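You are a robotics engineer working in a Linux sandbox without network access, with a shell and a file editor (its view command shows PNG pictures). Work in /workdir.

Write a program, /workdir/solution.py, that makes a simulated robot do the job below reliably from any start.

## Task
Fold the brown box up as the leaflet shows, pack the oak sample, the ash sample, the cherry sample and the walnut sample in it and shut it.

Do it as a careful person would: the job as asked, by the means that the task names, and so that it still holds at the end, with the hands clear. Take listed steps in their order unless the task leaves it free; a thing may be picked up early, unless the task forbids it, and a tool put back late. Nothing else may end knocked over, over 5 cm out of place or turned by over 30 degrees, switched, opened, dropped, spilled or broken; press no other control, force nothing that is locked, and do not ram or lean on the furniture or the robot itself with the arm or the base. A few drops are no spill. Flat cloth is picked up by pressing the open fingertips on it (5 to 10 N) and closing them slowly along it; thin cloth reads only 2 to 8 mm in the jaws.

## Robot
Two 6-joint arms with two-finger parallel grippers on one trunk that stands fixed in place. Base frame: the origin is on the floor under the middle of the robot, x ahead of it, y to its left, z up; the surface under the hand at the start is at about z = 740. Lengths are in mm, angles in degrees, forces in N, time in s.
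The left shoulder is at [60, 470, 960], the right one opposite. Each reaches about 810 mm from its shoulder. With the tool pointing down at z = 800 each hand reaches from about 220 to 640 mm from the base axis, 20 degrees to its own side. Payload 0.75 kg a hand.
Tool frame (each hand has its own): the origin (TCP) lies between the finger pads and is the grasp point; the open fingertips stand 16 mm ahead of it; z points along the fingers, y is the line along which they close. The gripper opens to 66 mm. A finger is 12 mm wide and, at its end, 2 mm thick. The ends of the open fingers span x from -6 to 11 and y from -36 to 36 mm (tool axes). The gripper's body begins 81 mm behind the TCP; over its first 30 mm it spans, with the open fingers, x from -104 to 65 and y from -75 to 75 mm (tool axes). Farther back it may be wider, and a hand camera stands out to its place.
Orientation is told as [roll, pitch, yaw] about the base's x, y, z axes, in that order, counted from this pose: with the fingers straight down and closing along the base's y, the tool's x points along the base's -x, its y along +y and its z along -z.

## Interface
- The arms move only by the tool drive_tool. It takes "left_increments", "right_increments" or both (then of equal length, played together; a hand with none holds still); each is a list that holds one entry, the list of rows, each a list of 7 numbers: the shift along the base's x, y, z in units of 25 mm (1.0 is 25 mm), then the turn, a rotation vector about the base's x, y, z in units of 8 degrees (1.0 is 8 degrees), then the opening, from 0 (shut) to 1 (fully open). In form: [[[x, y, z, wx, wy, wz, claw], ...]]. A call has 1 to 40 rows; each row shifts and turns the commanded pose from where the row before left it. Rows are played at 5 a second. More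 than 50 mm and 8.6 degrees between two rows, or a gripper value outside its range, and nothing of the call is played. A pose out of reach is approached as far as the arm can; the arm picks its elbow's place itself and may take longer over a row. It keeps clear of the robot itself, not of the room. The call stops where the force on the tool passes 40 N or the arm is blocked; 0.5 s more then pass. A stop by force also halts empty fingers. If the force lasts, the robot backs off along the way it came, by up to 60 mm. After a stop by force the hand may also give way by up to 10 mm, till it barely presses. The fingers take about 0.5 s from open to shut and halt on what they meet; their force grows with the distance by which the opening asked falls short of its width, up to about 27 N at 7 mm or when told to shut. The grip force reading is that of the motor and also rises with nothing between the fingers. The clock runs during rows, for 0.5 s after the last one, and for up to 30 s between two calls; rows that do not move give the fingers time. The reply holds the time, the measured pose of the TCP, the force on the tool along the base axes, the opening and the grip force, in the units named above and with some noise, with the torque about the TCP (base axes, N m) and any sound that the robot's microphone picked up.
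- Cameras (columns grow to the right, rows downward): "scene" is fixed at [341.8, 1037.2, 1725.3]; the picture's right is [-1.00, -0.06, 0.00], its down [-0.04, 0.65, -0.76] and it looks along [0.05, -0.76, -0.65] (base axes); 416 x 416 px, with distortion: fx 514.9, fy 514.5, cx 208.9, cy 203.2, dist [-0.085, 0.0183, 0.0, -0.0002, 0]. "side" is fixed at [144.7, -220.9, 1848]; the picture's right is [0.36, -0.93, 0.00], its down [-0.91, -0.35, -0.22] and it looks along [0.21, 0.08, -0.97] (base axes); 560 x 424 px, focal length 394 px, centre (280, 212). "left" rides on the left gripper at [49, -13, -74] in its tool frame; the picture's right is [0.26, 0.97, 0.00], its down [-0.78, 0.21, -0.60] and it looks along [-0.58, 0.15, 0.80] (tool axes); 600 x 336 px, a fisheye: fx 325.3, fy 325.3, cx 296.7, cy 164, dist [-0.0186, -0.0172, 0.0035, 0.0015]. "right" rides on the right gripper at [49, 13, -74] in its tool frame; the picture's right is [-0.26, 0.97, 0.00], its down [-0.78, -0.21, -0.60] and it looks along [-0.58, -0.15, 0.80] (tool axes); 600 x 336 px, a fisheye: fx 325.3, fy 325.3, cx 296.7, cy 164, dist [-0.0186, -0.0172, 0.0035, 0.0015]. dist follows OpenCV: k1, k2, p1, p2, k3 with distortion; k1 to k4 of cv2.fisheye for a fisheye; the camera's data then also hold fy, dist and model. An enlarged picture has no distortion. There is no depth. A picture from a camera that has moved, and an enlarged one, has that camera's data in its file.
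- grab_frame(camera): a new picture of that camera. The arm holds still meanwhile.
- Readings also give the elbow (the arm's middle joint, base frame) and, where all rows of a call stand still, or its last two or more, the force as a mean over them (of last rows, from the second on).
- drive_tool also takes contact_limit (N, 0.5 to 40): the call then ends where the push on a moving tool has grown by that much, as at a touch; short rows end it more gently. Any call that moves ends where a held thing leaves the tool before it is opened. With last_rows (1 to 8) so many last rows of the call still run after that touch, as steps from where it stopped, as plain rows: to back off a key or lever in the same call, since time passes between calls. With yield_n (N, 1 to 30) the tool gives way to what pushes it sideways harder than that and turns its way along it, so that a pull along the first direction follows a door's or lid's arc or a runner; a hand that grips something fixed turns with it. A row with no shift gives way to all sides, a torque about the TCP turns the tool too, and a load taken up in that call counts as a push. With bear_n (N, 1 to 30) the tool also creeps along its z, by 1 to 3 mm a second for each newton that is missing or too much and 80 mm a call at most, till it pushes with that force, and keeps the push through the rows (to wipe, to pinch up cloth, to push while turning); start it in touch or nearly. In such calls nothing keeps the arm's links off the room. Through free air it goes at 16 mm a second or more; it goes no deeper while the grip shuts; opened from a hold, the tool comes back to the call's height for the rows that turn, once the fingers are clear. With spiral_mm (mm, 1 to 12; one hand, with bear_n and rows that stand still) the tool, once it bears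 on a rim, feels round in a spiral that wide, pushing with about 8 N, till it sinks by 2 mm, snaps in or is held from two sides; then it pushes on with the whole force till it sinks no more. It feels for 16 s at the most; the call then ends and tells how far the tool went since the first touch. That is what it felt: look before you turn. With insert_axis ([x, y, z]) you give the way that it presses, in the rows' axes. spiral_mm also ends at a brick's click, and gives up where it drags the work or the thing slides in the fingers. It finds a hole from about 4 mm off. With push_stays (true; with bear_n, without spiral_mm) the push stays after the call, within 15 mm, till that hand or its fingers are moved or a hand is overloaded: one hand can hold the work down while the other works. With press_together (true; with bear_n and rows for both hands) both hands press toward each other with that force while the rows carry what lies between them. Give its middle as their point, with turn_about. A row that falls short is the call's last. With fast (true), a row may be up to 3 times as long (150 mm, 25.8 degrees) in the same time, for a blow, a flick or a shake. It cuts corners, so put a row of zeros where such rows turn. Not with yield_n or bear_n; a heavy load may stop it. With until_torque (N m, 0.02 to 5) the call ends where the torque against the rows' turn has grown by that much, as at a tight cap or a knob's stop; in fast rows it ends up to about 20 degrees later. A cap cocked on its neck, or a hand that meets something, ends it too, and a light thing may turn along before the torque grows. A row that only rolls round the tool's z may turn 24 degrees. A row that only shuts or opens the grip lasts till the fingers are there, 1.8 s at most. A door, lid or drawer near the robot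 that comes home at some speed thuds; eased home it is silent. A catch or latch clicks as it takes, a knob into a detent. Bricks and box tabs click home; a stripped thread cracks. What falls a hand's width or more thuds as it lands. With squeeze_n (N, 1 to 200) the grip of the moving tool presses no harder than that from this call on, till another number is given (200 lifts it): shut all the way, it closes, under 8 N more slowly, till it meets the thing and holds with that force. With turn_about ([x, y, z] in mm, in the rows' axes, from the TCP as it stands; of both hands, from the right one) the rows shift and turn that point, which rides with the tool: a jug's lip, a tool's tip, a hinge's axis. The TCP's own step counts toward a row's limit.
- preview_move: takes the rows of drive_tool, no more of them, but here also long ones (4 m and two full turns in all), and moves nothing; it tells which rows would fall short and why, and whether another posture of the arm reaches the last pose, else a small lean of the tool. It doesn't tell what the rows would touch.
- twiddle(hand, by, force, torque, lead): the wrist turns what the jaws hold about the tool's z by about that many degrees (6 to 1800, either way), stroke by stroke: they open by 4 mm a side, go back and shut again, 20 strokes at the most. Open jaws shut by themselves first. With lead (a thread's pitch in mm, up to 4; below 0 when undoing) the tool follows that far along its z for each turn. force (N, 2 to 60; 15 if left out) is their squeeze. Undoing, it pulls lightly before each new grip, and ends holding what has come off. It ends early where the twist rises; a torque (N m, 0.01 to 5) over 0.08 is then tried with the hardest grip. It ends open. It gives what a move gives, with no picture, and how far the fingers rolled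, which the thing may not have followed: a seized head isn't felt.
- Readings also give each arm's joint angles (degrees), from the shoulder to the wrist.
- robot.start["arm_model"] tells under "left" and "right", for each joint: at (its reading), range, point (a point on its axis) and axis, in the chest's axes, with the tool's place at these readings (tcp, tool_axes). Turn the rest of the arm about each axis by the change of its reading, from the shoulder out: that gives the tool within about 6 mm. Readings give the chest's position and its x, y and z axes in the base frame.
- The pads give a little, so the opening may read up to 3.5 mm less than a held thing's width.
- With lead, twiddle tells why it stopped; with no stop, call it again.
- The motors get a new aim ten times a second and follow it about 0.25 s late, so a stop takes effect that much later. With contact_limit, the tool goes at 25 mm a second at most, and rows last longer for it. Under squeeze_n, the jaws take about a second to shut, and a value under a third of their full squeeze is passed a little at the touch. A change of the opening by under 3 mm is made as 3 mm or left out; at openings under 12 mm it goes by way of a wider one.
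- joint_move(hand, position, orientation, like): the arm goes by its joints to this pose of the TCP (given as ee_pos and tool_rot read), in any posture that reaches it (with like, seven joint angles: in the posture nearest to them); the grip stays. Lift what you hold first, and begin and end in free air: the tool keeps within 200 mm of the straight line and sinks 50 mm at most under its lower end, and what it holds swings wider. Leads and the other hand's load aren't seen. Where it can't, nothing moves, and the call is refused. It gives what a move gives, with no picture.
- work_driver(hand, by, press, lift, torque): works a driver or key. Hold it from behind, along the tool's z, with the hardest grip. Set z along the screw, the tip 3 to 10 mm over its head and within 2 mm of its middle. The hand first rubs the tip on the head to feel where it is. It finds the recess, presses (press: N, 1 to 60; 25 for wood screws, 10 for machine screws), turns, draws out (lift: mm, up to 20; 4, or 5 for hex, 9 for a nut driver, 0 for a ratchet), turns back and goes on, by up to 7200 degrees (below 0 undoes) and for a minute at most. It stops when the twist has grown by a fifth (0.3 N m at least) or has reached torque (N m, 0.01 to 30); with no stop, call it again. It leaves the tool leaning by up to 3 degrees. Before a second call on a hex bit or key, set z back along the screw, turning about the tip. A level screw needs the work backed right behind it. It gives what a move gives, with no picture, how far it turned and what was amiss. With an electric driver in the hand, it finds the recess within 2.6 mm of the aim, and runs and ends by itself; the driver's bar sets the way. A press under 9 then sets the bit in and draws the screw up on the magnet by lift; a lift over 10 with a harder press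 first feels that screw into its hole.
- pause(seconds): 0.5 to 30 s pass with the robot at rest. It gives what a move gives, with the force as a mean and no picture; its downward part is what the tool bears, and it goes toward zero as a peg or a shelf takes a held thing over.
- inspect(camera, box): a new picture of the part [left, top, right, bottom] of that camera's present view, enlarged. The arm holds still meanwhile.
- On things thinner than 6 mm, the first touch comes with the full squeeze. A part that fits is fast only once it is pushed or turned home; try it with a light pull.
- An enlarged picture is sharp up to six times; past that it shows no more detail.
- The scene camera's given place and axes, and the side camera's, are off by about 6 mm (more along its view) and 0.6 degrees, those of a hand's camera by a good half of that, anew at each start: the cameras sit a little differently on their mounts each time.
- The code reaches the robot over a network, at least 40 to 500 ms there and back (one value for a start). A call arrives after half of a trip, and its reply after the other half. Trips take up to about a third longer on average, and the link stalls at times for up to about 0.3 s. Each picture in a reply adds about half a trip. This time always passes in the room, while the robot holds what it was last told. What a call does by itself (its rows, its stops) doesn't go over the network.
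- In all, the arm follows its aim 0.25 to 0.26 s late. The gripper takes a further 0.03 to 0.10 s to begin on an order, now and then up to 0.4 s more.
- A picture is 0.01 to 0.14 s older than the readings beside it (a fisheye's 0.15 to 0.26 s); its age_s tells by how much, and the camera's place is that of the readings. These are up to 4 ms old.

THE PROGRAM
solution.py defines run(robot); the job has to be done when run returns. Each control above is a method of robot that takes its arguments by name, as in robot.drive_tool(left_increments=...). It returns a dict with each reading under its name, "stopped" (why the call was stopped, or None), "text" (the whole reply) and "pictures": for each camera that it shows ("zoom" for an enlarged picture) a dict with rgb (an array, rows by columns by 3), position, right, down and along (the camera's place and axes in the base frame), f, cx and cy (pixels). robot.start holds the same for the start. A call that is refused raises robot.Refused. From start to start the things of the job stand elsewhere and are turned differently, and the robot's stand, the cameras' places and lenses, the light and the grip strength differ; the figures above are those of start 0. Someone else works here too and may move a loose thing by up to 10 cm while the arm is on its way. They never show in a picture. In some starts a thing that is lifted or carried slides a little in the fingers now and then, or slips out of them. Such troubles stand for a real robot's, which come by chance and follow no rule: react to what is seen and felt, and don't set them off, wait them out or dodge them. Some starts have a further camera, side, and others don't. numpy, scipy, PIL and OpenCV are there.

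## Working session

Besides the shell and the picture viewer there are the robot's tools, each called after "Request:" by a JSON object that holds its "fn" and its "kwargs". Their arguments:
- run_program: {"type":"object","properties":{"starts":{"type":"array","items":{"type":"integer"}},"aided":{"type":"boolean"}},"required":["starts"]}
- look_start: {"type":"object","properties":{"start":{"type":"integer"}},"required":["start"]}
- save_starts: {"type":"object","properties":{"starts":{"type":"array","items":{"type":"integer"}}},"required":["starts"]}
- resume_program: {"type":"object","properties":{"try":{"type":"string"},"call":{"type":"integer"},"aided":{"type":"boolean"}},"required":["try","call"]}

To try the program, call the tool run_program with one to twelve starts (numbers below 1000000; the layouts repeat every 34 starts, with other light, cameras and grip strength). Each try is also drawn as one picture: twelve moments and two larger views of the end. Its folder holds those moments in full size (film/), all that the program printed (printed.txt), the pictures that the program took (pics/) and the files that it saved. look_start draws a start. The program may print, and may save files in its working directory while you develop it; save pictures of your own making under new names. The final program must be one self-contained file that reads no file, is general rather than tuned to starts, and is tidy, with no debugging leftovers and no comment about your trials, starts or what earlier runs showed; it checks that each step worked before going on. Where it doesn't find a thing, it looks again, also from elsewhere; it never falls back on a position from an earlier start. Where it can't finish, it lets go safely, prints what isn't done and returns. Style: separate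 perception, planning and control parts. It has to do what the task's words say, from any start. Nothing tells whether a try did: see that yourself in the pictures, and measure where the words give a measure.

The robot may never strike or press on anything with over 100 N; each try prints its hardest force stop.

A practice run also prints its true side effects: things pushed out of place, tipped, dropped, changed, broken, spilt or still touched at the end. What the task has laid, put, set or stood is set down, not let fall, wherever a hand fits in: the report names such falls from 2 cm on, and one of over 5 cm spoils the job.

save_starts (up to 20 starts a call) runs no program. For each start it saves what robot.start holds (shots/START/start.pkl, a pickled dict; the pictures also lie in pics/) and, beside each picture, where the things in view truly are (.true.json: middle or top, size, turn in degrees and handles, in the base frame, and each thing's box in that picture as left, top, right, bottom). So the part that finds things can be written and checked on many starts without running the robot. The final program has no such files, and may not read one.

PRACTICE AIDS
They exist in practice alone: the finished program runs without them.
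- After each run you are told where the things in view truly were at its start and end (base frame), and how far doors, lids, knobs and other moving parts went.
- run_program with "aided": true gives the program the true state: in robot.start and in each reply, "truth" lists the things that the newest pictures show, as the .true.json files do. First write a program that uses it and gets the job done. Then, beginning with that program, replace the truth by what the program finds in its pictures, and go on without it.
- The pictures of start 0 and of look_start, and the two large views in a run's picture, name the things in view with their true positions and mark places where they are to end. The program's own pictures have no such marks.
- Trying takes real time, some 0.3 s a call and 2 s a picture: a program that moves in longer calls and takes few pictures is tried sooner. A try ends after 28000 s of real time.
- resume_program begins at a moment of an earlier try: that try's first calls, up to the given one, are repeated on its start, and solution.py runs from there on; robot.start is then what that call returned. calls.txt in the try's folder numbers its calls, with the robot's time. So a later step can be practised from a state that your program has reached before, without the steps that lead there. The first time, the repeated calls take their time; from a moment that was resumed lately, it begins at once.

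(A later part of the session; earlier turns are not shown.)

```bash
cd /workdir && cat src/40_planning.py
```

```text
# ======================================================================================
# Planning
# ======================================================================================

class Aim:
    """A tool pose with the opening, and a push (base axes, N) that a point of the tool is to exert."""

    def __init__(self, tool, opening, push=(0, 0, 0), at=(0, 0, TIP)):
        self.tool, self.opening = tool, float(opening)
        self.push, self.at = np.array(push, float), np.array(at, float)

    def copy(self, opening=None, push=None, shift=(0, 0, 0)):
        return Aim(self.tool.shifted(shift), self.opening if opening is None else opening,
                   self.push if push is None else push, self.at)

    def placed(self, frame):
        """The same aim in the base frame. In a mirrored frame the two fingers change places."""
        tool, swap = frame @ self.tool, vec(1, np.sign(np.linalg.det(frame.R)), 1)
        return Aim(Pose(tool.p, tool.R * swap), self.opening, frame.R @ self.push, self.at * swap)

    def toward(self, other, t):
        tool = nudged(self.tool, t * np.r_[other.tool.p - self.tool.p, turn_between(self.tool.R, other.tool.R)])
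        return Aim(tool, *(a + t * (b - a) for a, b in
                           ((self.opening, other.opening), (self.push, other.push), (self.at, other.at))))


def distance(a, b):
    """How far two tool poses are apart, with a degree counted as a millimetre and a half."""
    return math.hypot(np.linalg.norm(a.p - b.p), 1.5 * np.linalg.norm(turn_between(a.R, b.R)))


def straight(start, aims, speed=1.0):
    """One aim for each row, along straight pieces, with a gentle start and end."""
    aims = [start, *aims]
    lengths = [max(np.linalg.norm(b.tool.p - a.tool.p) / 12, np.linalg.norm(turn_between(a.tool.R, b.tool.R)) / 4,
                   abs(b.opening - a.opening) / 25, np.linalg.norm(b.push - a.push) / 7, 1e-3) / speed
               for a, b in zip(aims, aims[1:])]
    marks = np.r_[0, np.cumsum(lengths)]
    places = np.interp(eased(marks[-1]) * marks[-1], marks, np.arange(len(aims)))
    return [aims[i].toward(aims[i + 1], s - i) for s in places for i in [min(int(s), len(aims) - 2)]]


def eased(rows):
    """Shares of a way at the end of each row, for a way that takes so many rows at full speed."""
    steps = np.ones(math.ceil(rows) + (rows > 2))
    if rows > 2:
        steps[[0, -1]] = 0.5
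    return np.cumsum(steps) / steps.sum()


# Outermost points of the gripper with its cameras, in the tool's frame.
HULL = np.array([(x, s * y, z) for s in (1, -1) for x, y, z in
                 [(6, 36, 17), (-6, 36, 17), (20, 76, -72), (-20, 76, -72), (20, 76, -100), (-20, 76, -100),
                  (65, 28, -66), (65, 28, -88), (-60, 25, -115), (-113, 25, -115), (-113, 25, -158)]], float)


def clearance(box, angles, start, end, least):
    """How high the fingertips have to go between two points, to pass over the box."""
    poses = panel_poses(angles)
    points = box @ np.vstack([poses[name] @ RIMS[name][0][1] for name in PANELS])
    way = (end - start)[:2]
    shares = np.clip((points - start)[:, :2] @ way / (way @ way + 1), 0, 1)
    near = np.linalg.norm((points - start)[:, :2] - shares[:, None] * way, axis=1) < 110
    return max(least, points[near, 2].max(initial=0) - TABLE_Z + 30)


def detour(hand, start, end, height):
    """A way through free air: up, across by the joints and down."""
    def raised(aim):
        return aim.copy(shift=Z * max(0.0, TABLE_Z + height - (aim.tool @ HULL)[:, 2].min()), push=(0, 0, 0))

    first, last = raised(start), raised(end)
    q0, q1 = arm_joints(hand, first.tool), arm_joints(hand, last.tool)
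    if q0 is None or q1 is None:
        raise Trouble(f"the {hand} hand has no way to {np.round(end.tool.p)}")
    across = [raised(Aim(arm_chain(hand, q0 + t * (q1 - q0))[0], first.opening + t * (last.opening - first.opening)))
              for t in np.linspace(0, 1, 13)[1:]]
    return straight(start, [first, *across, end], speed=1.8)


def upright(camera_side):
    """Fingers straight down, with the hand's camera toward this side."""
    return np.column_stack([camera_side, np.cross(-Z, camera_side), -Z])


def leaning(R, toward, degrees):
    """The same hand with its upper end leant toward a level direction."""
    return turn(np.cross(Z, toward), degrees) @ R


def fingertip(point, R, opening=0.0, side=None, push=(0, 0, 0)):
    """The aim that puts the shut fingers' tip, or that of the open finger on this side, at a point."""
    at = vec(0, 0 if side is None else np.sign(R[:, 1] @ side) * opening / 2, TIP)
    return Aim(Pose(point - R @ at, R), opening, push, at)


def facing(hand, point, lean=0.0, tilt=0.0, spin=0.0):
    """The arm's easiest orientation at a point, leant toward its shoulder, tilted aside and spun about the fingers."""
    back = unit((SHOULDER[hand] - point) * vec(1, 1, 0))
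    return turn(back, SENSE[hand] * tilt) @ leaning(turn(Z, SENSE[hand] * spin) @ upright(back), back, lean)


def comfortable(hand, tool):
    """Whether the arm takes this pose, and one above it, with room to spare.

    That is, in its joints, toward its own stand, and toward the far side of the table, where the leaflet leans.
    """
    x, y, z = (tool @ HULL).T
    far = np.where(np.abs(y) < 340, max(585, tool.p[0] + 25) + 0.3 * (z - TABLE_Z), np.inf)
    postures = [arm_joints(hand, tool.shifted(up * Z)) for up in (0, 100)]
    return (x[z < 900] > 190).all() and (x[2:] < far[2:]).all() and all(
        q is not None and q[2] > 33 and q[4] > 14 and (np.abs(q - JOINT_RANGE.mean(1)) < np.ptp(JOINT_RANGE, axis=1) / 2 - 8).all()
        for q in postures)


def viewing(point, R, distance):
    """The aim from which the hand's camera sees a point between the open fingers, from this distance."""
    return Aim(Pose(point - R @ (vec(49, 0, -74) + distance * vec(-0.5, 0, 0.865)), R), OPENING)


def standing_by(hand):
    point = vec(400, -420 * SENSE[hand], TABLE_Z + 130)
    return fingertip(point, facing(hand, point), OPENING)


def between(start, end, t):
    return box_frame(*(start.p + t * (end.p - start.p))[:2], start.yaw + t * wrap(end.yaw - start.yaw))


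def working_place(box):
    """Where the blank is folded: square to the robot, within reach of both hands."""
    return box_frame(397, -55, 2) if box.R[1, 1] > 0 else box_frame(397, 55, 178)


def sliding_aims(hand, points, opening, press):
    """Aims that slide a thing along these points by pressing on it, or None if the arm cannot."""
    way = unit(points[-1] - points[0] + 1e-6 * X)
    for lean in (0, 10, -10, 20, -20, 30, -30, 40):
        R = facing(hand, (points[0] + points[-1]) / 2, lean)
        aims = [fingertip(point, R, opening, push=press * (0.35 * way - Z)) for point in points]
        if comfortable(hand, aims[0].tool) and comfortable(hand, aims[-1].tool):
            return aims
    return None


def dragging_aims(hand, frames, ys):
    """Aims that drag the blank through these frames, by the first spot at these ys that stays over the table."""
    for spot in (vec(x, y, CARD) for y in ys for x in (0, 60, -60, 100, -100)):
        points = [frame @ spot for frame in frames]
        aims = points[0][0] > 275 and sliding_aims(hand, points, 0, 9)
        if aims:
            return aims
    raise Trouble(f"the {hand} hand cannot reach the blank")


def work_zone(start, end):
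    """What the blank sweeps on its way from one pose to another, and what the fingers need in front of it."""
    outlines = [np.insert(np.array(panel[3], float), 2, 0, axis=1) for panel in PANELS.values()]
    return ([between(start, end, t) @ outline for t in np.linspace(0, 1, 16) for outline in outlines]
            + [end @ [(-30, -230, 0), (30, -230, 0), (0, 0, 0)]])


GRIP_LEAN = 10.0


def gripping_aim(hand, sample, opening=OPENING):
    """The jaws across a sample, the hand leaning along it; None if the arm cannot take it where it lies."""
    along = sample.R[:, 0] * np.sign(sample.R[:, 0] @ (SHOULDER[hand] - sample.p))
    for side in (along, -along):
        aim = fingertip(sample.p + 8 * Z, leaning(upright(side), side, GRIP_LEAN), opening)
        if comfortable(hand, aim.tool):
            return aim
    return None


def parking_place(chart, hand, sample, taken):
    """The nearest place, away from the cells that are taken, where a sample is easy to get at."""
    ground = chart.GROUND
    reach = np.linalg.norm((ground - SHOULDER[hand])[..., :2], axis=2)
    room = np.minimum.reduce([chart.room(taken) - 75, reach - 360, 520 - reach, ground[..., 0] - 320, 520 - ground[..., 0]])
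    cost = np.linalg.norm(ground - sample.p, axis=2) + 30 * np.maximum(-room, 0)
    for point in ground.reshape(-1, 3)[np.argsort(cost, axis=None)[:600:3]]:
        place = Pose(point, facing(hand, point) @ TOOL_DOWN)
        if gripping_aim(hand, place):
            return place
    raise Trouble("there is no room on the table")


def slide_into_reach(chart, hand, sample, blocked):
    """Aims that slide a sample by the shortest free straight way to where it can be taken."""
    top = sample.p + SAMPLE[2] * Z
    outline = sample @ SAMPLE_CORNERS
    blocked = blocked & ~chart.covered([outline])
    for length in range(50, 300, 25):
        for way in (turn(Z, a) @ unit((SHOULDER[hand] - top) * vec(1, 1, 0)) for a in sorted(range(-180, 180, 15), key=abs)):
            if (all(gripping_aim(hand, sample.shifted(way * (length - short))) for short in (0, 30))
                    and not blocked[chart.covered([np.vstack([outline, outline + way * (length + 10)])])].any()):
                aims = sliding_aims(hand, [top + way * length * t for t in (0, *eased(length / 10))], 28, 8)
                if aims:
                    return aims
    raise Trouble("a sample lies out of reach")


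def pressing(spot, toward, lean, lift=0.0, press=0.0):
    """Both fingertips on the card at a spot, the hand leaning out of the other's way."""
    R = leaning(upright(Y), toward, lean)
    at = vec(5.5 * toward[1], 0, TIP)
    return Aim(Pose(spot + (CARD + lift) * Z - R @ at, R), 50.0, -press * Z, at)


def crease_moment(angle, length):
    """What it takes, in N mm, to fold a crease of this length to an angle."""
    return 0.8 * length * min(1.0, (angle + 5) / 20)


class Fold:
    """The aims, in the box's frame, that raise a flat panel and fold it over."""

    def __init__(self, name, crease, outward, width, length, R, inset=10.0):
        self.name, self.crease, self.outward, self.R = name, crease, outward, R
        self.width, self.length, self.inset = width, length, inset
        self.span = width + inset - 1

    def nip(self, roll, opening, lift=0.0, out=0.0, press=0.0, inward=0.0):
        """One finger presses inside the crease; the other takes the free edge and rises as the hand rolls."""
        R = leaning(self.R, -self.outward, roll)
        return fingertip(self.crease + (out - self.inset) * self.outward + (CARD + lift) * Z, R, opening,
                         -self.outward, -press * Z - inward * self.outward)

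    def direction(self, angle):
        return self.outward * math.cos(math.radians(angle)) + Z * math.sin(math.radians(angle))

    def foot(self, out, press=0.0, inward=0.0):
        """The outer fingertip on the table, so far beyond the free edge."""
        return fingertip(self.crease + (self.width + out) * self.outward + (press == 0) * 4 * Z, self.R, OPENING,
                         self.outward, -press * Z - inward * self.outward)

    def behind(self, angle, depth=10.0, gap=0.0, effort=1.0):
        """The outer finger lies behind the panel at this angle, its tip so deep below the free edge."""
        normal = self.direction(angle + 90)
        edge = self.crease + CARD / 2 * (Z - normal) + (self.width - 1.5 + gap) * self.direction(angle)
        push = effort * (normal * crease_moment(angle, self.length) / (self.width - depth)
                         - self.direction(angle) * np.interp(angle, (55, 85), (4, 0)))
        return fingertip(edge - depth * self.direction(max(angle, 83.5)), self.R, OPENING, self.outward, push)


def side_fold(side, y):
    return Fold("side" + TAG[side], vec(side * FLOOR_X, y, 0), side * X, 50.5, 176, upright(Y))


def ear_aim(side, end, angle, effort=1.0):
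    """A fingertip low down behind the ear of this side (-1, 1) and end of the box, with the ear at this angle."""
    along, ahead = (turn(Z, side * end * a) @ (end * Y) for a in (angle, angle + 90))
    point = vec(side * 90, end * 88.2, 12 + 13 * max(0.0, -side * along[0])) + 47 * along - CARD / 2 * ahead
    lean = (22 if side > 0 else np.interp(angle, (0, 90), (0, 16))) * end * Y + 12 * side * X * (end * along[1])
    R = leaning(turn(Z, side * end * max(angle, 0) / 2) @ upright(end * Y), lean, np.linalg.norm(lean))
    return fingertip(point, R, 45.0, -ahead, effort * ahead * crease_moment(max(angle, 0), 70) / 47)


def rising(angle):
    """The direction of a panel in front of the box that has been raised to this angle."""
    return vec(0, -math.cos(math.radians(angle)), math.sin(math.radians(angle)))


def on_roll(raised, top, inner, place):
    """A point on the outside of the inner wall, so far from its crease, with the three front creases at these angles."""
    return (vec(0, -FLOOR_Y, CARD / 2) + WALL * rising(raised) + 6.9 * rising(raised + top)
            + place * rising(raised + top + inner) - CARD / 2 * rising(raised + top + inner + 90))


def scooping_aim(R, raised, top, inner, push=0.0, gap=0.0):
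    """The outer finger under the inner wall's edge."""
    direction = raised + top + inner
    tip = on_roll(raised, top, inner, 48 + gap) - 9 * rising(max(direction, 48.5))
    return fingertip(tip, leaning(R, -Y, 35), OPENING, -Y, push * rising(direction + 90))


def rolling_aim(R, raised, top, inner, opening, push=(0, 0), depth=16.0, gap=0.0):
    """The finger on the box's side leads the inner wall's edge: first with its back, then with its tip.

    With no opening given, the other finger lies against the front wall.
    """
    direction = raised + top + inner
    tip = (on_roll(raised, top, inner, 48 + gap) - depth * rising(max(direction, np.interp(direction, (50, 100), (104, 116))))
           - Y * np.interp(direction, (170, 190), (2, 0)))
    if opening is None:
        opening = tip[1] - on_wall(raised, WALL)[1] - 1.5
    return fingertip(tip, leaning(R, -Y, np.interp(direction, (50, 100), (12, 0))), opening, Y, (0, *push))


# Stretches of the roll: the three creases' angles, the opening, and the push along y and z.
ROLL = (((14, 5, 5, 20, (1, 0)), (25, 10, 9, 20, (2.5, 0)), (33, 18, 15, 20, (3, -1.5)), (36, 30, 20, 30, (2.5, -1.5))),
        ((39, 44, 21, 40, (2, -1.5)), (43, 56, 21, 50, (1.5, -2))),
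        ((60, 58, 20, 58, (1, -2.5)), (74, 60, 20, 58, (0.5, -3))),
        ((80, 68, 20, 58, (0, -4)),),
        ((81, 80, 20, 58, (-1.5, -6)),),
        ((82, 75, 35, 58, (-2.5, -8)),),
        ((84, 70, 55, 58, (-3, -8)),),
        ((86, 72, 68, 58, (-3, -6)),),
        ((86, 72, 68, None, (0, -5)),),
        ((88, 80, 78, None, (0, -4)),))


def pinching_aim(height, opening, press=0.0):
    """The jaws on the foot of the front wall and of the inner wall."""
    return fingertip(vec(0, opening / 2 - 93.1, height), upright(-X), opening, push=-press * Z)


def on_wall(raised, height):
    """A point on the outside of the front wall."""
    return vec(0, -FLOOR_Y, CARD / 2) + height * rising(raised) - CARD / 2 * rising(raised + 90)


def opening_out(angle):
    """The direction of a panel behind the box that has been raised to this angle."""
    return vec(0, math.cos(math.radians(angle)), math.sin(math.radians(angle)))


def on_lid(back, lid, place, flap=0.0, down=0.0):
    """A point in the lid so far from its hinge, or from there down the flap, with the creases at these angles."""
    return (vec(0, FLOOR_Y, CARD / 2) + WALL * opening_out(back) + place * opening_out(back + lid)
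            + down * opening_out(back + lid + flap))


def lifting_aim(back, opening, gap=0.0):
    """The jaws on the folded flap, with the back wall at this angle."""
    lid = min(back / 2, 9.0)
    along = 64 + 0.6 * (back + lid)
    tip = on_lid(back, lid, LID, along - back - lid, 17 + gap)
    return fingertip(tip, leaning(upright(-X), Y, 90 - along), opening, push=min(back / 10, 1.5) * opening_out(back + lid))


def swinging_aim(angle, flip=1):
    """Both fingertips behind the lid, with the back wall's and the lid's creases together at this angle."""
    back = min(angle, max(0.9 * angle, angle - 10), 90)
    behind = opening_out(angle - 90)
    tip = on_lid(back, angle - back, np.interp(angle, (62, 95, 150), (150, 105, 70))) + CARD / 2 * behind
    R, at = leaning(upright(flip * Y), Y, np.interp(angle, (100, 150), (45, 51))), vec(-5.5 * flip, 0, TIP)
    return Aim(Pose(tip - R @ at, R), OPENING, -behind * np.interp(angle, (10, 30, 95, 150), (0, 0.8, 1.2, 1.7)), at)


def tucking_aim(ajar, flap, down=28.0, gap=0.0):
    """One fingertip on the lid, which is ajar by this angle, the other so far down the flap, folded to its angle."""
    opening, lid = 52.0, 90 - ajar
    outside = opening_out(lid + flap)
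    tip = on_lid(90, lid, LID, flap, down) + CARD / 2 * outside
    drop = (on_lid(90, lid, LID) - tip) @ opening_out(lid) + CARD / 2
    R = leaning(upright(-X), -Y, math.degrees(math.asin(drop / opening)) - ajar)
    push = -opening_out(lid) - outside * np.interp(flap, (45, 90), (0, 125)) / max(down, 24)
    return fingertip(tip + gap * Z, R, opening, -Y, push * (gap == 0))


def backstop_aim(y, height, press=0.0):
    """Both fingertips behind the back wall."""
    R, at = leaning(upright(-Y), Y, 15), vec(5.5, 0, TIP)
    return Aim(Pose(vec(0, y, height) - R @ at, R), OPENING, -press * Z, at)
```

```bash
cd /workdir && cat src/20_vision.py src/30_samples.py
```

```text
# ======================================================================================
# Perception
# ======================================================================================

class View:
    """A picture with its camera: pose has the picture's right, down and viewing direction as axes."""

    def __init__(self, picture, name, joints=None):
        self.name, self.joints = name, joints
        self.rgb = np.asarray(picture["rgb"])
        axes = np.column_stack([picture["right"], picture["down"], picture["along"]]).astype(float)
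        u, _, vt = np.linalg.svd(axes)
        self.pose = Pose(picture["position"], u @ vt)
        self.focal = vec(picture["f"], picture.get("fy", picture["f"]))
        self.centre = vec(picture["cx"], picture["cy"])
        self.dist = picture.get("dist")
        self.fisheye = picture.get("model") == "fisheye"
        self.size = vec(self.rgb.shape[1], self.rgb.shape[0])
        self.colour = cv2.GaussianBlur(self.rgb.astype(np.float32), (0, 0), 0.7)

    def project(self, points, pose=None):
        """Pixels of base-frame points; points outside the lens's field come out far off the picture."""
        pose = pose or self.pose
        c = (np.asarray(points, float) - pose.p) @ pose.R
        if self.fisheye:
            r = np.maximum(np.hypot(c[..., 0], c[..., 1]), 1e-9)
            t = np.arctan2(r, c[..., 2])
            valid = t < 1.3
            bent = t * (1 + sum(k * t ** (2 * i + 2) for i, k in enumerate(self.dist)))
            n = c[..., :2] * (bent / r)[..., None]
        else:
            n = c[..., :2] / np.maximum(c[..., 2:], 1e-6)
            r2 = np.minimum((n * n).sum(-1), 4.0)
            valid = (c[..., 2] > 1) & (r2 < 1.2)
            if self.dist is not None:
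                k1, k2, p1, p2, k3 = self.dist
                x, y = n[..., 0], n[..., 1]
                g = 1 + r2 * (k1 + r2 * (k2 + r2 * k3))
                n = np.stack([x * g + 2 * p1 * x * y + p2 * (r2 + 2 * x * x),
                              y * g + p1 * (r2 + 2 * y * y) + 2 * p2 * x * y], -1)
        return np.where(valid[..., None], n * self.focal + self.centre, -1e4)

    def contains(self, pixels, margin=1.0):
        return ((pixels >= margin) & (pixels <= self.size - margin)).all(-1)

    def sample(self, pixels):
        """Colours at pixels (rows x columns x 2); black outside the picture."""
        p = (pixels - 0.5).astype(np.float32)
        return cv2.remap(self.colour, p[..., 0], p[..., 1], cv2.INTER_LINEAR, borderMode=cv2.BORDER_CONSTANT)


def blueness(colour):
    """About 0.4 on the blue table, 0 on grey or black things and -0.25 on card, in light and shade alike."""
    return (colour[..., 2] - colour[..., 0]) / (colour[..., 2] + colour[..., 0] + 25.0)


def table_like(colour):
    return (blueness(colour) > np.interp(colour[..., 2], (180, 250), (0.13, 0.06))) & (colour[..., 2] > 40)


def card_like(colour):
    return (blueness(colour) < -0.07) & (colour[..., 0] > 50)


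def wood_like(colour):
    """True for card, too, and for the white labels."""
    return ~table_like(colour) & (colour[..., 0] > np.where(blueness(colour) < -0.1, 28, 110))


def table_grid(step, low=(100, -760), high=(900, 760), z=TABLE_Z):
    xs, ys = np.meshgrid(np.arange(low[0], high[0], step), np.arange(low[1], high[1], step), indexing="ij")
    return np.stack([xs, ys, np.full(xs.shape, float(z))], -1)


def find_blank(views, step=5.0):
    """Rough pose of the flat blank: its shape is matched to a top view made of all pictures."""
    grid = table_grid(step, (-300, -1000), (1100, 1000), TABLE_Z + CARD)
    card = np.zeros(grid.shape[:2], np.float32)
    table = np.zeros_like(card)
    for view in views:
        colour = view.sample(view.project(grid))
        card += card_like(colour)
        table += table_like(colour)
    card, table = card / len(views), table / len(views)
    half = int(400 / step)
    best = (-np.inf, None)
    for yaw in range(0, 360, 3):
        shape = np.zeros((2 * half + 1, 2 * half + 1), np.uint8)
        for _, _, _, outline in PANELS.values():
            points = np.array(outline) @ turn(Z, yaw)[:2, :2].T / step + half
            cv2.fillPoly(shape, [np.round(points[:, ::-1] * 16).astype(np.int32)], 1, shift=4)
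        rim = (cv2.dilate(shape, np.ones((9, 9))) - shape).astype(np.float32)
        score = cv2.matchTemplate(card - table, shape.astype(np.float32) - rim, cv2.TM_CCORR)
        _, top, _, (column, row) = cv2.minMaxLoc(score)
        if top > best[0]:
            best = (top, box_frame(*grid[row + half, column + half, :2], yaw), top / shape.sum())
    return best[1], best[2]


def _rim(outline, spacing=4.0):
    """Points round a panel on both its faces, and the way that its edge runs at each."""
    points, runs = [], []
    for a, b in zip(outline, np.roll(outline, -1, 0)):
        count = max(1, int(np.linalg.norm(b - a) / spacing))
        points += [a + (b - a) * i / count for i in range(count)]
        runs += [unit(b - a) * (i > 0) for i in range(count)]
    points, runs = np.array(points), np.column_stack([runs, np.zeros(len(runs))])
    return np.array([np.column_stack([points, np.full(len(points), z)]) for z in (0, CARD)]), np.array([runs, runs])


RIMS = {name: _rim(np.array(panel[3], float)) for name, panel in PANELS.items()}


def silhouette(view, camera, angles, scale=1, panels=PANELS):
    """Mask of the box in a picture; the camera's pose is given in the box's frame."""
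    mask = np.zeros((view.size[::-1] * scale).astype(int), np.uint8)
    poses = panel_poses(angles)
    for name in panels:
        pixels = view.project(poses[name] @ RIMS[name][0], camera)
        pixels = pixels[:, (pixels[..., 0] > -1e3).all(0)]
        if pixels.shape[1] > 2:
            pixels = np.round((np.clip(pixels, -3e3, 3e3) * scale - 0.5) * 8).astype(np.int32)
            for face in (pixels[0], pixels[1], (pixels[0] + pixels[1]) // 2):
                cv2.fillPoly(mask, [np.ascontiguousarray(face)], 1, shift=3)
    return mask


def edge_offsets(view, pixels, normals, reach, inside=card_like):
    """How far along its normal each pixel is from a step from a thing to the table, and where there is a clear one."""
    steps = np.arange(-reach - 4, reach + 4.01, 0.5)
    colour = view.sample(pixels[:, None] + steps[None, :, None] * normals[:, None])
    contrast = colour[..., 2] - colour[..., 0]
    inner, outer = slice(0, -12), slice(12, None)
    fits = inside(colour)[:, inner] & table_like(colour)[:, outer]
    rise = np.where(fits, contrast[:, 8:-4] - contrast[:, 4:-8], -1.0)
    rise = rise * np.exp(-0.5 * (steps[6:-6] / (1.2 * reach)) ** 2)
    index = rise.argmax(1)
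    rows = np.arange(len(pixels))
    window = contrast[rows[:, None], index[:, None] + np.arange(13)]
    slope = np.maximum(np.diff(window, axis=1), 0) ** 2 + 1e-6
    offset = steps[index] + 0.25 + 0.5 * (slope @ np.arange(12)) / slope.sum(1)
    return offset, (rise[rows, index] > 4) & view.contains(pixels + offset[:, None] * normals, 4)


def outline_points(view, camera, angles, panels):
    """Points of these panels that lie on the box's outline in a picture, with pixels and outward normals."""
    poses = panel_poses(angles)
    points = np.vstack([(poses[name] @ RIMS[name][0]).reshape(-1, 3) for name in panels])
    runs = np.vstack([RIMS[name][1].reshape(-1, 3) @ poses[name].R.T for name in panels])
    pixels = view.project(points, camera)
    along = view.project(points + runs, camera) - pixels
    length = np.linalg.norm(along, axis=1)
    keep = view.contains(pixels, 8) & (length > 0.05) & (length < 20)
    points, pixels = points[keep], pixels[keep]
    across = along[keep][:, ::-1] * vec(1, -1) / length[keep, None]
    mask = silhouette(view, camera, angles, 3)

    def covered(distance):
        columns, rows = ((pixels + distance * across) * 3).astype(int).T
        return mask[rows, columns] > 0

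    ahead = ~covered(0.6) & ~covered(4) & covered(-4)
    behind = ~covered(-0.6) & ~covered(-4) & covered(4)
    across[behind] *= -1
    return points[ahead | behind], pixels[ahead | behind], across[ahead | behind]


def softened(residuals, scale):
    """Residuals whose squares add up to a loss that grows only slowly for outliers."""
    return np.sign(residuals) * np.sqrt(np.log1p((residuals / scale) ** 2))


class Survey:
    """A Kalman filter over the joints' reading errors, the cameras' mounting errors and the box's place."""

    SLOTS = {"left": slice(0, 12), "right": slice(12, 24), "scene": slice(24, 30), "side": slice(30, 36)}
    BOX = slice(36, 39)
    PICTURE_NOISE = np.diag(vec(0.6, 0.6, 0.6, 0.12, 0.12, 0.12) ** 2)

    def __init__(self):
        arm = [0.8, 0.8, 0.8, 2.0, 2.0, 2.0] + [2.5] * 3 + [0.35] * 3
        fixed = [7.0] * 3 + [0.7] * 3
        self.state = np.zeros(39)
        self.spread = np.diag(np.square(arm * 2 + fixed * 2 + [0.0] * 3))
        self.angles = {}

    @property
    def box(self):
        return box_frame(*self.state[self.BOX])

    def offsets(self, hand):
        return self.state[self.SLOTS[hand]][:6]

    def unsettle(self, mm, degrees, box=None):
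        """The box may have moved by about so much, from where it was or from a new guess."""
        if box is not None:
            self.state[self.BOX] = (*box.p[:2], box.yaw)
        self.spread[self.BOX, self.BOX] += np.diag(vec(mm, mm, degrees) ** 2)

    def camera(self, view, state=None):
        """Where the camera truly was."""
        errors = (self.state if state is None else state)[self.SLOTS[view.name]]
        if view.joints is None:
            return nudged(view.pose, errors)
        mount = arm_chain(view.name, view.joints)[0].inverse() @ view.pose
        return arm_chain(view.name, view.joints + errors[:6])[0] @ nudged(mount, errors[6:])

    def camera_in_box(self, view, state=None):
        state = self.state if state is None else state
        return box_frame(*state[self.BOX]).inverse() @ self.camera(view, state)

    def absorb(self, view, panels=PANELS):
        """Fits the outline of these panels to a picture and learns from it. Tells whether it fitted."""
        guess = self.camera_in_box(view)
        moved = [self.camera_in_box(view, self.state + 0.01 * e) for e in np.eye(len(self.state))]
        slope = np.array([np.r_[m.p - guess.p, turn_between(guess.R, m.R)] for m in moved]).T / 0.01
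        expected = slope @ self.spread @ slope.T + self.PICTURE_NOISE
        root = np.linalg.cholesky(expected)
        x = np.zeros(6)
        for reach in (36, 24, 16, 10, 6, 4, 3):
            points, pixels, normals = outline_points(view, nudged(guess, root @ x), self.angles, panels)
            if len(points) < 25:
                return False
            offset, clear = edge_offsets(view, pixels, normals, reach)
            if clear.sum() < 25:
                return False
            points, normals, found = points[clear], normals[clear], (pixels + offset[:, None] * normals)[clear]

            def misfit(x):
                gaps = ((view.project(points, nudged(guess, root @ x)) - found) * normals).sum(1)
                return np.r_[0.5 * softened(gaps, max(0.7, reach / 5)), x]

            fit = least_squares(misfit, x, max_nfev=20)
            x = fit.x
        self.quality = (clear.sum(), len(clear), np.median(np.abs(fit.fun[:-6])) * 1.4, np.linalg.norm(x))
        if np.median(np.abs(fit.fun[:-6])) > 0.4 or np.linalg.norm(x) > 7:
            return False
        gain = self.spread @ slope.T @ np.linalg.inv(expected)
        self.state = self.state + gain @ root @ x
        self.spread = self.spread - gain @ (expected - root @ np.linalg.inv(fit.jac.T @ fit.jac) @ root.T) @ gain.T
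        return True


class Chart:
    """A top view of the table made of several pictures: where it is bare, and where wood lies on it."""

    STEP, CORNER = 4.0, vec(100, -760)
    GROUND = table_grid(STEP, CORNER)

    def __init__(self, views, survey):
        self.bare = np.zeros(self.GROUND.shape[:2], bool)
        wood, table = np.zeros((2, *self.bare.shape), np.float32)
        self.colour = np.zeros(self.GROUND.shape, np.float32)
        for view in views:
            camera = survey.camera(view)
            self.bare |= table_like(view.sample(view.project(self.GROUND, camera)))
            points = self.GROUND + 0.7 * SAMPLE[2] * Z
            pixels = view.project(points, camera)
            colour = view.sample(pixels)
            box = silhouette(view, survey.camera_in_box(view), survey.angles)
            hidden = cv2.remap(cv2.dilate(box, np.ones((5, 5))), *np.float32(pixels.transpose(2, 0, 1)), cv2.INTER_NEAREST)
            steep = camera.p[2] - points[..., 2] > 0.4 * np.linalg.norm(camera.p - points, axis=2)
            woody = wood_like(colour) & steep & (hidden == 0)
            wood += woody
            table += table_like(colour) & steep
            self.colour += colour * woody[..., None]
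        self.colour /= np.maximum(wood, 1)[..., None]
        self.woody = (wood - table) / (wood + table + 0.1)

    def cells(self, points):
        """Row and column of base-frame points."""
        cells = np.round((np.asarray(points)[..., :2] - self.CORNER) / self.STEP).astype(int)
        return tuple(np.moveaxis(np.clip(cells, 0, np.array(self.bare.shape) - 1), -1, 0))

    def covered(self, outlines):
        """Mask of the cells under these convex outlines."""
        mask = np.zeros(self.bare.shape, np.uint8)
        for outline in outlines:
            cv2.fillConvexPoly(mask, cv2.convexHull(np.column_stack(self.cells(outline)[::-1]).astype(np.int32)), 1)
        return mask > 0

    def room(self, mask):
        """How far each cell is from the nearest one of a mask."""
        return cv2.distanceTransform((~mask).astype(np.uint8), cv2.DIST_L2, 5) * self.STEP

    def blocks(self, least=0.62):
        """Rough poses of sample-sized pieces of wood with table round them, the clearest first."""
        offsets = np.stack(np.mgrid[-16:17, -16:17], -1) * self.STEP
        yaws, scores = range(0, 180, 10), []
        for yaw in yaws:
            beyond = (np.abs(offsets @ turn(Z, yaw)[:2, :2]) - SAMPLE[:2] / 2).max(-1)
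            inside, around = beyond < -1, (beyond > 7) & (beyond < 19)
            scores.append(cv2.filter2D(self.woody, -1, (inside / inside.sum() - around / around.sum()) / 2))
        best, which = np.max(scores, 0), np.argmax(scores, 0)
        found = []
        while best.max() > least:
            cell = np.unravel_index(best.argmax(), best.shape)
            found.append(on_table(*self.GROUND[cell][:2], yaws[which[cell]]))
            best[np.linalg.norm(self.GROUND - self.GROUND[cell], axis=2) < SAMPLE[1]] = 0
        return found

    def named(self, poses):
        """Tells four samples apart: cherry and walnut are the red ones, walnut darker; oak is yellower than ash."""
        def tint(pose):
            return np.median(self.colour[self.cells(pose @ (SAMPLE_CORNERS * 0.7))], axis=0) + 1

        poses = sorted(poses, key=lambda pose: tint(pose)[0] / tint(pose)[1])
        oak, ash = sorted(poses[:2], key=lambda pose: tint(pose)[2] / tint(pose)[1])
        walnut, cherry = sorted(poses[2:], key=lambda pose: tint(pose)[0])
        return {"oak": oak, "ash": ash, "cherry": cherry, "walnut": walnut}


def fit_sample(view, camera, guess):
    """The pose of a sample from its outline against the table, or None if that does not fit."""
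    x = vec(*guess.p[:2], guess.yaw)
    shares = np.linspace(0.1, 0.9, 14)[:, None, None]
    for reach in (14, 8, 5, 3):
        corners = view.project(on_table(*x) @ SAMPLE_CORNERS, camera)
        starts = cv2.convexHull(np.float32(corners), returnPoints=False)[:, 0]
        ends = np.roll(starts, -1)
        points = (SAMPLE_CORNERS[starts] * (1 - shares) + SAMPLE_CORNERS[ends] * shares).reshape(-1, 3)
        normals = np.tile([unit(side[::-1] * (1, -1)) for side in corners[ends] - corners[starts]], (len(shares), 1))
        pixels = view.project(on_table(*x) @ points, camera)
        offset, clear = edge_offsets(view, pixels, normals, reach, lambda colour: ~table_like(colour))
        if clear.mean() < 0.45:
            return None

        def gaps(x):
            return (((view.project(on_table(*x) @ points, camera) - pixels) * normals).sum(1) - offset)[clear]

        x = least_squares(gaps, x, loss="cauchy", f_scale=reach / 3, max_nfev=20).x
    return on_table(*x) if np.median(np.abs(gaps(x))) < 2 else None
```

```bash
cd /workdir && cat exp/lib2.py exp/mk2.py sum.sh log.sh dry.sh; grep -n -i "click\|heard" runs/050_start0/out.txt | cut -c1-300 | head -20
```

```text
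import builtins, signal, pickle, base64, traceback, sys, zlib, time
np.set_printoptions(precision=1, suppress=True, linewidth=200)
def _dog(*a): raise SystemExit('watchdog')
signal.signal(signal.SIGALRM,_dog); signal.alarm(3000)
def print(*a):
    with open('out.txt','a') as f: builtins.print(*a,file=f)
def _tag():
    f=sys._getframe(2); names=[]
    while f:
        n=f.f_code.co_name
        if n not in ('move','travel','play','_logged','<listcomp>','<dictcomp>','run','<module>','shift','look_at') and 'self' in f.f_locals and type(f.f_locals['self']).__name__ in ('Rig','Folder','Packer','Scout'): names.append(n)
        f=f.f_back
    return '<'.join(names[:2])
def angles(r,mirror=False):
    T=r.get('truth',[])
    return ' '.join(f"{''.join(w[0] for w in t['name'].split()[2:])}={t['now']:.0f}" for t in T if 'now' in t and abs(t['now'])>1)
def boxerr(rig,r):
    for t in r.get('truth',[]):
        if t['name']=='brown box':
            B=rig.survey.box; d=B.R.T@(np.array(t['centre'])-B.p); return f"B({d[0]:.0f},{d[1]:.0f},{wrap(t['yaw']-B.yaw):.0f}{'/t%s'%t['tilt'] if t.get('tilt') else ''})"
    return ''
def samples(r): return ' '.join(f"{t['name'][:3]}{[int(x) for x in t['centre']]}{t['yaw']:.0f}/{t.get('tilt')}" for t in r.get('truth',[]) if t['name'].endswith('sample') and 'goal' not in t['name'])
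def _i(v): return '['+' '.join(f'{x:.0f}' for x in v)+']'
def st(rig,tag,*arms):
    B=rig.survey.box.inverse(); s=f"{rig.reply['clock']:.0f} {tag}"
    for a in arms: s+=f" {a.hand[0].upper()}{_i(B@(a.tool@a.aim.at))} e{_i(B.R@(a.tool@a.aim.at-a.aim.tool@a.aim.at))} F{_i(B.R@a.force)} w{a.width:.0f}"
    print(s,angles(rig.reply),boxerr(rig,rig.reply),' '.join(l[:80] for l in rig.reply.get('text','').split('\n') if 'heard' in l.lower() or 'short' in l.lower()),samples(rig.reply) if any(k in tag for k in ('stow','take','slide','set_down','park')) else '')
_play,_drive,_look,_absorb=Rig.play,Rig.drive,Rig.look,Survey.absorb
def _logged(self,ways,*a,**k):
    try: _play(self,ways,*a,**k)
    finally: st(self,_tag(),*ways)
def _drove(self,rows,**k):
    _drive(self,rows,**k)
    with open('log.pkl','ab') as f: pickle.dump(({h:dict(order=a.order,goal=a.goal,heading=a.heading,joints=a.joints,push=a.aim.push,at=a.aim.at,moved=a in rows) for h,a in self.arms.items()},{a:v for a,v in self.reply.items() if a!='pictures'},self.survey.state),f)
    if self.reply['stopped'] or 'out of reach' in self.reply['text']: print('STOP',self.reply['stopped'],[l[:200] for l in self.reply['text'].split('\n') if 'reach' in l])
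def _looked(self,camera):
    r=self.robot.grab_frame(camera=camera); v=View(r['pictures'][camera],camera,self.arms[camera].joints if camera in self.arms else None)
    with open('looks.pkl','ab') as f: pickle.dump(dict(tag=_tag(),name=camera,joints=v.joints,clock=self.reply['clock'],state=self.survey.state.copy(),spread=self.survey.spread.copy(),angles=dict(self.survey.angles),truth=r.get('truth'),position=v.pose.p),f)
    global _last; _last=(self,r)
    return v
_last=None
def _absorbed(self,view,*a,**k):
    self.quality=(0,0,0,0); before=self.state[36:].copy(); ok=_absorb(self,view,*a,**k)
    print('  see',view.name,ok,np.array(self.quality),self.state[36:],self.state[36:]-before,boxerr(*_last) if _last else ''); return ok
Rig.play,Rig.drive,Rig.look,Survey.absorb=_logged,_drove,_looked,_absorbed
def dump(rig,scout,packer,index):
    c=scout.chart
    s=dict(index=index,survey=rig.survey.__dict__,samples={n:(p.p,p.R) for n,p in scout.samples.items()},scout={k:v for k,v in scout.__dict__.items() if k not in ('rig','survey','samples','chart')},bare=c and c.bare,
        packer={k:v for k,v in packer.__dict__.items() if k not in ('rig','survey','scout')},
        arms={h:dict(order=a.order,goal=a.goal,heading=a.heading,opening=a.opening,aim=(a.aim.tool.p,a.aim.tool.R,a.aim.opening,a.aim.push,a.aim.at)) for h,a in rig.arms.items()})
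    rig.reply=rig.robot.pause(seconds=0.5)
    builtins.print('CMD',index,rig.reply['clock'],base64.b64encode(zlib.compress(pickle.dumps(s))).decode(),file=open('state.txt','a'))
def run(robot):
    t0=time.time(); first=0
    if STATE: robot.start=dict(robot.pause(seconds=0.5),pictures={})
    rig=Rig(robot)
    if STATE:
        s=pickle.loads(zlib.decompress(base64.b64decode(STATE))); rig.survey.__dict__.update(s['survey']); first=s['index']
    steps=plan(rig); scout,packer=steps[0][1].__self__,steps[1][1].__self__
    if STATE:
        for h,a in rig.arms.items():
            d=s['arms'][h]; p,R,*rest=d.pop('aim'); a.__dict__.update(d); a.aim=Aim(Pose(p,R),*rest)
        scout.__dict__.update(s['scout']); packer.__dict__.update(s['packer']); scout.samples={n:Pose(*v) for n,v in s['samples'].items()}
        scout.chart=Chart([],rig.survey); scout.chart.bare=s['bare']
    for index,(what,step) in enumerate(steps):
        if not first<=index<=LAST: continue
        if index>first: dump(rig,scout,packer,index)
        print(f'== {index} {what} real {time.time()-t0:.0f}',samples(rig.reply))
        try: step()
        except Exception as e:
            print('FAILED',index,what,repr(e),'' if isinstance(e,Trouble) else traceback.format_exc()); break
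        if index==0: print('offsets',rig.survey.state[:6],rig.survey.state[12:18],{n:_i(p.p[:2]) for n,p in scout.samples.items()})
    r=robot.grab_frame(camera='scene')
    print(f"END real {time.time()-t0:.0f} clock {rig.reply['clock']:.0f}",angles(r),samples(r))
"""mk2.py [last] [RUN START INDEX]: dev build; with RUN: to be resumed before step INDEX"""
import sys,glob
state=None; last=int(sys.argv[1]) if len(sys.argv)>1 else 99
if len(sys.argv)>2:
    d=glob.glob(f'/workdir/runs/{int(sys.argv[2]):03d}_start{sys.argv[3]}')[0]
    L=[l for l in open(d+'/state.txt') if l.split()[1]==sys.argv[4]][-1].split()
    t=float(L[2]); state=L[3]
    calls=[l.split() for l in open(d+'/calls.txt')]
    c=min((c for c in calls if c[0].isdigit()),key=lambda c:abs(float(c[1])-t+0.1))
    print('resume',d.split('/')[-1],c,t)
open('/workdir/solution.py','w').write(''.join(open(f).read() for f in sorted(glob.glob('/workdir/src/*.py')))+f'STATE={state!r}\nLAST={last}\n'+open('/workdir/exp/lib2.py').read())
# sum.sh RUN: step summary of all starts of a run
date +%H:%M; for d in /workdir/runs/$(printf %03d $1)_*; do echo "$(basename $d): $(grep -c . $d/out.txt) lines; last step: $(grep '^==' $d/out.txt | tail -1 | cut -c1-50)"; grep "FAILED\|^END\|^STOP" $d/out.txt | cut -c1-250; done
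# log.sh RUN START FROM TO [exclude]
awk -v a=$3 -v b=$4 '/^== /{s=$2} s>=a&&s<=b' /workdir/runs/$(printf %03d $1)_start$2/out.txt | grep -v "${5:-^xxx}" | sed 's/\b[lr]s=\(89\|90\)//g; s/\b[lr]fe=\(89\|90\)//g; s/\b[lr]be=-\?[0-3]\b//g; s/  */ /g; s/\[ /[/g' | cut -c1-${W:-170}
(timeout 550 python3 -u exp/dry2.py 0-16 $1 > /tmp/d1.txt 2>&1 &) ; timeout 550 python3 -u exp/dry2.py 17-33 $1 > /tmp/d2.txt 2>&1; for i in $(seq 100); do pgrep -f dry2.py >/dev/null || break; sleep 1; done; cat /tmp/d1.txt /tmp/d2.txt | sed 's/array//g; s/[()]//g; s/\., */ /g; s/\.\]/]/g' | grep -v "^   time" | uniq | tr -d '\n' | sed 's/layout/\n/g; s/  */ /g'
139:322 roll_front R[-1 -86 52] e[-1 0 -1] F[1 2 21] w64 wt=81 iw=98 fw=90 lfe=90 rfe=90 rs=89 ls=89 B(6,1,0) heard: click, click 
```

```bash
cd /workdir && sed -n 134,145p runs/050_start0/out.txt | cut -c1-200; echo; ./log.sh 50 9 5 5 | head -70
```

```text
312 grip<roll_front R[-3 -90 5] e[-3 -2 -6] F[1 2 -1] w35 fw=90 iw=105 wt=74 lfe=90 rfe=90 rs=88 ls=88 B(6,0,0)  
314 lift<roll_front R[-1 -89 68] e[-1 -1 -3] F[1 0 -3] w35 wt=74 iw=105 fw=90 lfe=90 rfe=90 rs=88 ls=88 B(6,0,0)  
318 roll_front R[1 -89 59] e[1 -2 -3] F[-0 -1 1] w64 wt=74 iw=105 fw=90 rfe=90 lfe=90 rs=88 ls=88 B(6,1,0)  
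319 settle<roll_front R[-1 -87 62] e[-1 -0 0] F[-3 -3 1] w64 wt=74 iw=105 fw=90 lfe=90 rfe=90 rs=88 ls=88 B(6,1,0)  
320 roll_front R[-1 -87 52] e[-1 -0 -1] F[-0 1 10] w64 wt=79 iw=100 fw=90 lfe=90 rfe=90 rs=89 ls=89 B(6,1,0)  
322 roll_front R[-1 -86 52] e[-1 0 -1] F[1 2 21] w64 wt=81 iw=98 fw=90 lfe=90 rfe=90 rs=89 ls=89 B(6,1,0) heard: click, click 
324 roll_front R[-1 -86 51] e[-1 0 -2] F[2 2 28] w64 wt=85 iw=94 fw=90 lfe=90 rfe=90 rs=89 ls=89 B(6,1,0)  
326 lift<roll_front R[-2 -86 113] e[-2 1 -0] F[2 2 -1] w64 wt=86 iw=93 fw=89 rs=89 lfe=90 ls=89 rfe=90 B(6,1,0)  
== 6 folding the lid's wings and flap real 270 oak[445, 382, 750]167/0 ash[281, -387, 750]47/0 che[660, 392, 750]11/0 wal[548, -415, 750]-151/0
329 lift<crease_lid L[-2 74 59] e[-1 1 -4] F[4 -4 -3] w50 wt=86 iw=93 fw=89 rfe=90 lfe=90 ls=89 rs=89 B(5,3,0)  
336 crease_lid L[71 247 79] e[-1 2 -4] F[-3 1 1] w60 wt=86 iw=93 fw=89 rfe=90 lfe=90 rs=89 ls=89 B(5,3,0)  
343 hold<crease_lid R[-1 152 26] e[-1 2 1] F[-5 -3 2] w49 rs=89 ls=89 iw=93 B(5,3,0)  

== 5 rolling the front wall real 211 oak[310, 428, 750]12/0 ash[355, -348, 750]64/0 che[570, 423, 750]-126/0 wal[545, -318, 750]-18/0
256 nip<roll_front R[-4 -143 39] e[-4 1 -4] F[0 1 1] w60 lfe=80 rfe=85 rs=79 ls=79 B(-0,2,0) 
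 see right True [42. 76. 0.2 0.6] [387.7 -55.9 -0.9] [0.3 0.3 -0.6] B(-1,2,1)
258 nip<roll_front R[0 -144 8] e[0 -1 1] F[0 -0 1] w60 lfe=80 rfe=85 rs=79 ls=79 B(-1,2,1) 
260 nip<roll_front R[-0 -143 3] e[-0 -8 -0] F[-7 -18 17] w61 lfe=80 rfe=85 rs=79 ls=79 B(-1,2,1) 
262 nip<roll_front R[-0 -143 3] e[-0 -7 -0] F[-3 -12 31] w61 lfe=80 rfe=85 rs=79 ls=79 B(-1,2,1) 
267 grip<nip R[0 -143 2] e[0 -6 -1] F[-2 -12 33] w60 lfe=80 rfe=85 rs=79 ls=79 B(-1,2,1) 
271 nip<roll_front R[-1 -132 -3] e[-1 4 -6] F[2 -5 19] w38 wt=2 lfe=80 rfe=85 rs=79 ls=79 B(-1,2,1) 
274 nip<roll_front R[1 -137 5] e[1 -1 0] F[3 3 -3] w65 wt=1 rfe=85 lfe=80 rs=79 ls=79 B(-1,2,1) 
276 nip<roll_front R[-0 -142 43] e[-0 1 0] F[4 3 -2] w65 wt=1 lfe=80 rfe=85 rs=79 ls=79 B(-1,2,1) 
 see right True [42. 72. 0.2 0.4] [388.5 -56.6 -0.9] [0.7 -0.6 -0. ] B(-1,3,1)
278 nip<roll_front R[1 -142 8] e[1 2 1] F[0 1 1] w60 wt=1 rfe=85 lfe=80 rs=79 ls=79 B(-1,3,1) 
279 settle<nip R[-2 -144 6] e[-2 -1 -1] F[-0 1 2] w60 wt=1 lfe=80 rfe=85 rs=79 ls=79 B(-1,3,1) 
280 settle<nip R[-1 -145 6] e[-1 -2 -1] F[-3 -2 1] w60 wt=1 lfe=80 rfe=85 rs=79 ls=79 B(-1,3,1) 
281 settle<nip R[1 -143 7] e[1 0 0] F[-2 -1 0] w60 wt=1 rfe=85 lfe=80 rs=79 ls=79 B(-1,3,1) 
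282 nip<roll_front R[0 -142 3] e[0 -6 -0] F[-6 -16 14] w61 wt=1 lfe=80 rfe=85 rs=79 ls=79 B(-1,3,1) 
284 nip<roll_front R[-0 -141 3] e[-0 -5 -0] F[-1 -11 32] w61 wt=1 lfe=80 rfe=85 rs=79 ls=79 B(-1,3,1) 
289 grip<nip R[-0 -142 3] e[-0 -5 -0] F[-0 -10 32] w60 wt=1 lfe=80 rfe=85 rs=79 ls=79 B(-1,3,1) 
293 nip<roll_front R[-1 -131 -3] e[-1 6 -6] F[1 -6 19] w37 wt=1 lfe=80 rfe=85 rs=79 ls=79 B(-1,3,1) 
296 nip<roll_front R[2 -135 5] e[2 2 0] F[3 3 -3] w65 wt=1 rfe=85 lfe=80 rs=79 ls=79 B(-1,3,1) 
298 nip<roll_front R[1 -141 45] e[1 3 2] F[4 4 -2] w65 wt=1 rfe=85 lfe=80 rs=79 ls=79 B(-1,3,1) 
 see right True [42. 72. 0.2 0.4] [388.1 -56.3 -0.9] [-0.4 0.3 0. ] B(-1,2,1)
300 nip<roll_front R[1 -141 9] e[1 3 2] F[-0 0 1] w59 wt=1 rfe=85 lfe=80 rs=79 ls=79 B(-1,2,1) 
301 settle<nip R[1 -143 8] e[1 0 1] F[0 1 0] w59 wt=1 rfe=85 lfe=80 rs=79 ls=79 B(-1,2,1) 
303 nip<roll_front R[-0 -139 3] e[-0 -4 -0] F[-3 -13 13] w61 lfe=80 rfe=85 rs=79 ls=79 B(-1,2,1) 
304 nip<roll_front R[-1 -139 3] e[-1 -3 -0] F[3 -8 29] w61 lfe=80 rfe=85 rs=79 ls=79 B(-1,2,1) 
310 grip<nip R[-0 -140 2] e[-0 -4 -1] F[1 -6 31] w59 lfe=80 rfe=85 rs=79 ls=79 B(-1,2,1) 
313 nip<roll_front R[-2 -129 -3] e[-2 7 -6] F[2 -3 19] w36 wt=2 lfe=80 rfe=85 rs=79 ls=79 B(-1,2,1) 
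316 nip<roll_front R[2 -137 6] e[2 -1 1] F[4 3 -4] w66 wt=1 rfe=85 lfe=80 rs=79 ls=79 B(-1,2,1) 
318 nip<roll_front R[0 -143 44] e[0 0 1] F[5 4 -3] w66 wt=1 lfe=80 rfe=85 rs=79 ls=79 B(-1,2,1) 
 see right True [42. 71. 0.2 0.3] [388. -56.4 -0.9] [-0. -0. 0.] B(-1,2,1)
320 nip<roll_front R[-0 -144 6] e[-0 -1 -1] F[1 1 1] w60 wt=1 lfe=80 rfe=85 rs=79 ls=79 B(-1,2,1) 
321 settle<nip R[-1 -144 7] e[-1 -1 -0] F[-4 -2 -0] w60 wt=1 lfe=80 rfe=85 rs=79 ls=79 B(-1,2,1) 
323 nip<roll_front R[0 -142 3] e[0 -7 -0] F[-5 -15 16] w62 wt=1 lfe=80 rfe=85 rs=79 ls=79 B(-1,2,1) 
324 nip<roll_front R[-0 -143 2] e[-0 -6 -1] F[-1 -10 31] w61 wt=1 lfe=80 rfe=85 rs=79 ls=79 B(-1,2,1) 
330 grip<nip R[-0 -143 2] e[-0 -6 -1] F[-2 -10 34] w61 wt=1 lfe=80 rfe=85 rs=79 ls=79 B(-1,2,1) 
334 nip<roll_front R[-2 -132 -3] e[-2 5 -6] F[1 -5 19] w37 wt=2 iw=1 lfe=80 rfe=85 rs=79 ls=79 B(-1,2,1) 
337 nip<roll_front R[3 -136 5] e[3 0 0] F[5 2 -2] w66 iw=1 wt=1 rfe=85 lfe=80 rs=79 ls=79 B(-1,2,1) 
338 nip<roll_front R[-0 -143 44] e[-0 1 1] F[2 2 -4] w66 iw=1 wt=1 rfe=85 lfe=80 rs=79 ls=79 B(-1,2,1) 
FAILED 5 rolling the front wall Trouble('the inner wall does not come off the table') 
END real 278 clock 338 iw=1 wt=1 rfe=85 lfe=80 rs=79 ls=79 oak[310, 428, 750]12/0 ash[355, -348, 750]64/0 che[570, 423, 750]-126/0 wal[545, -318, 750]-18/0
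```

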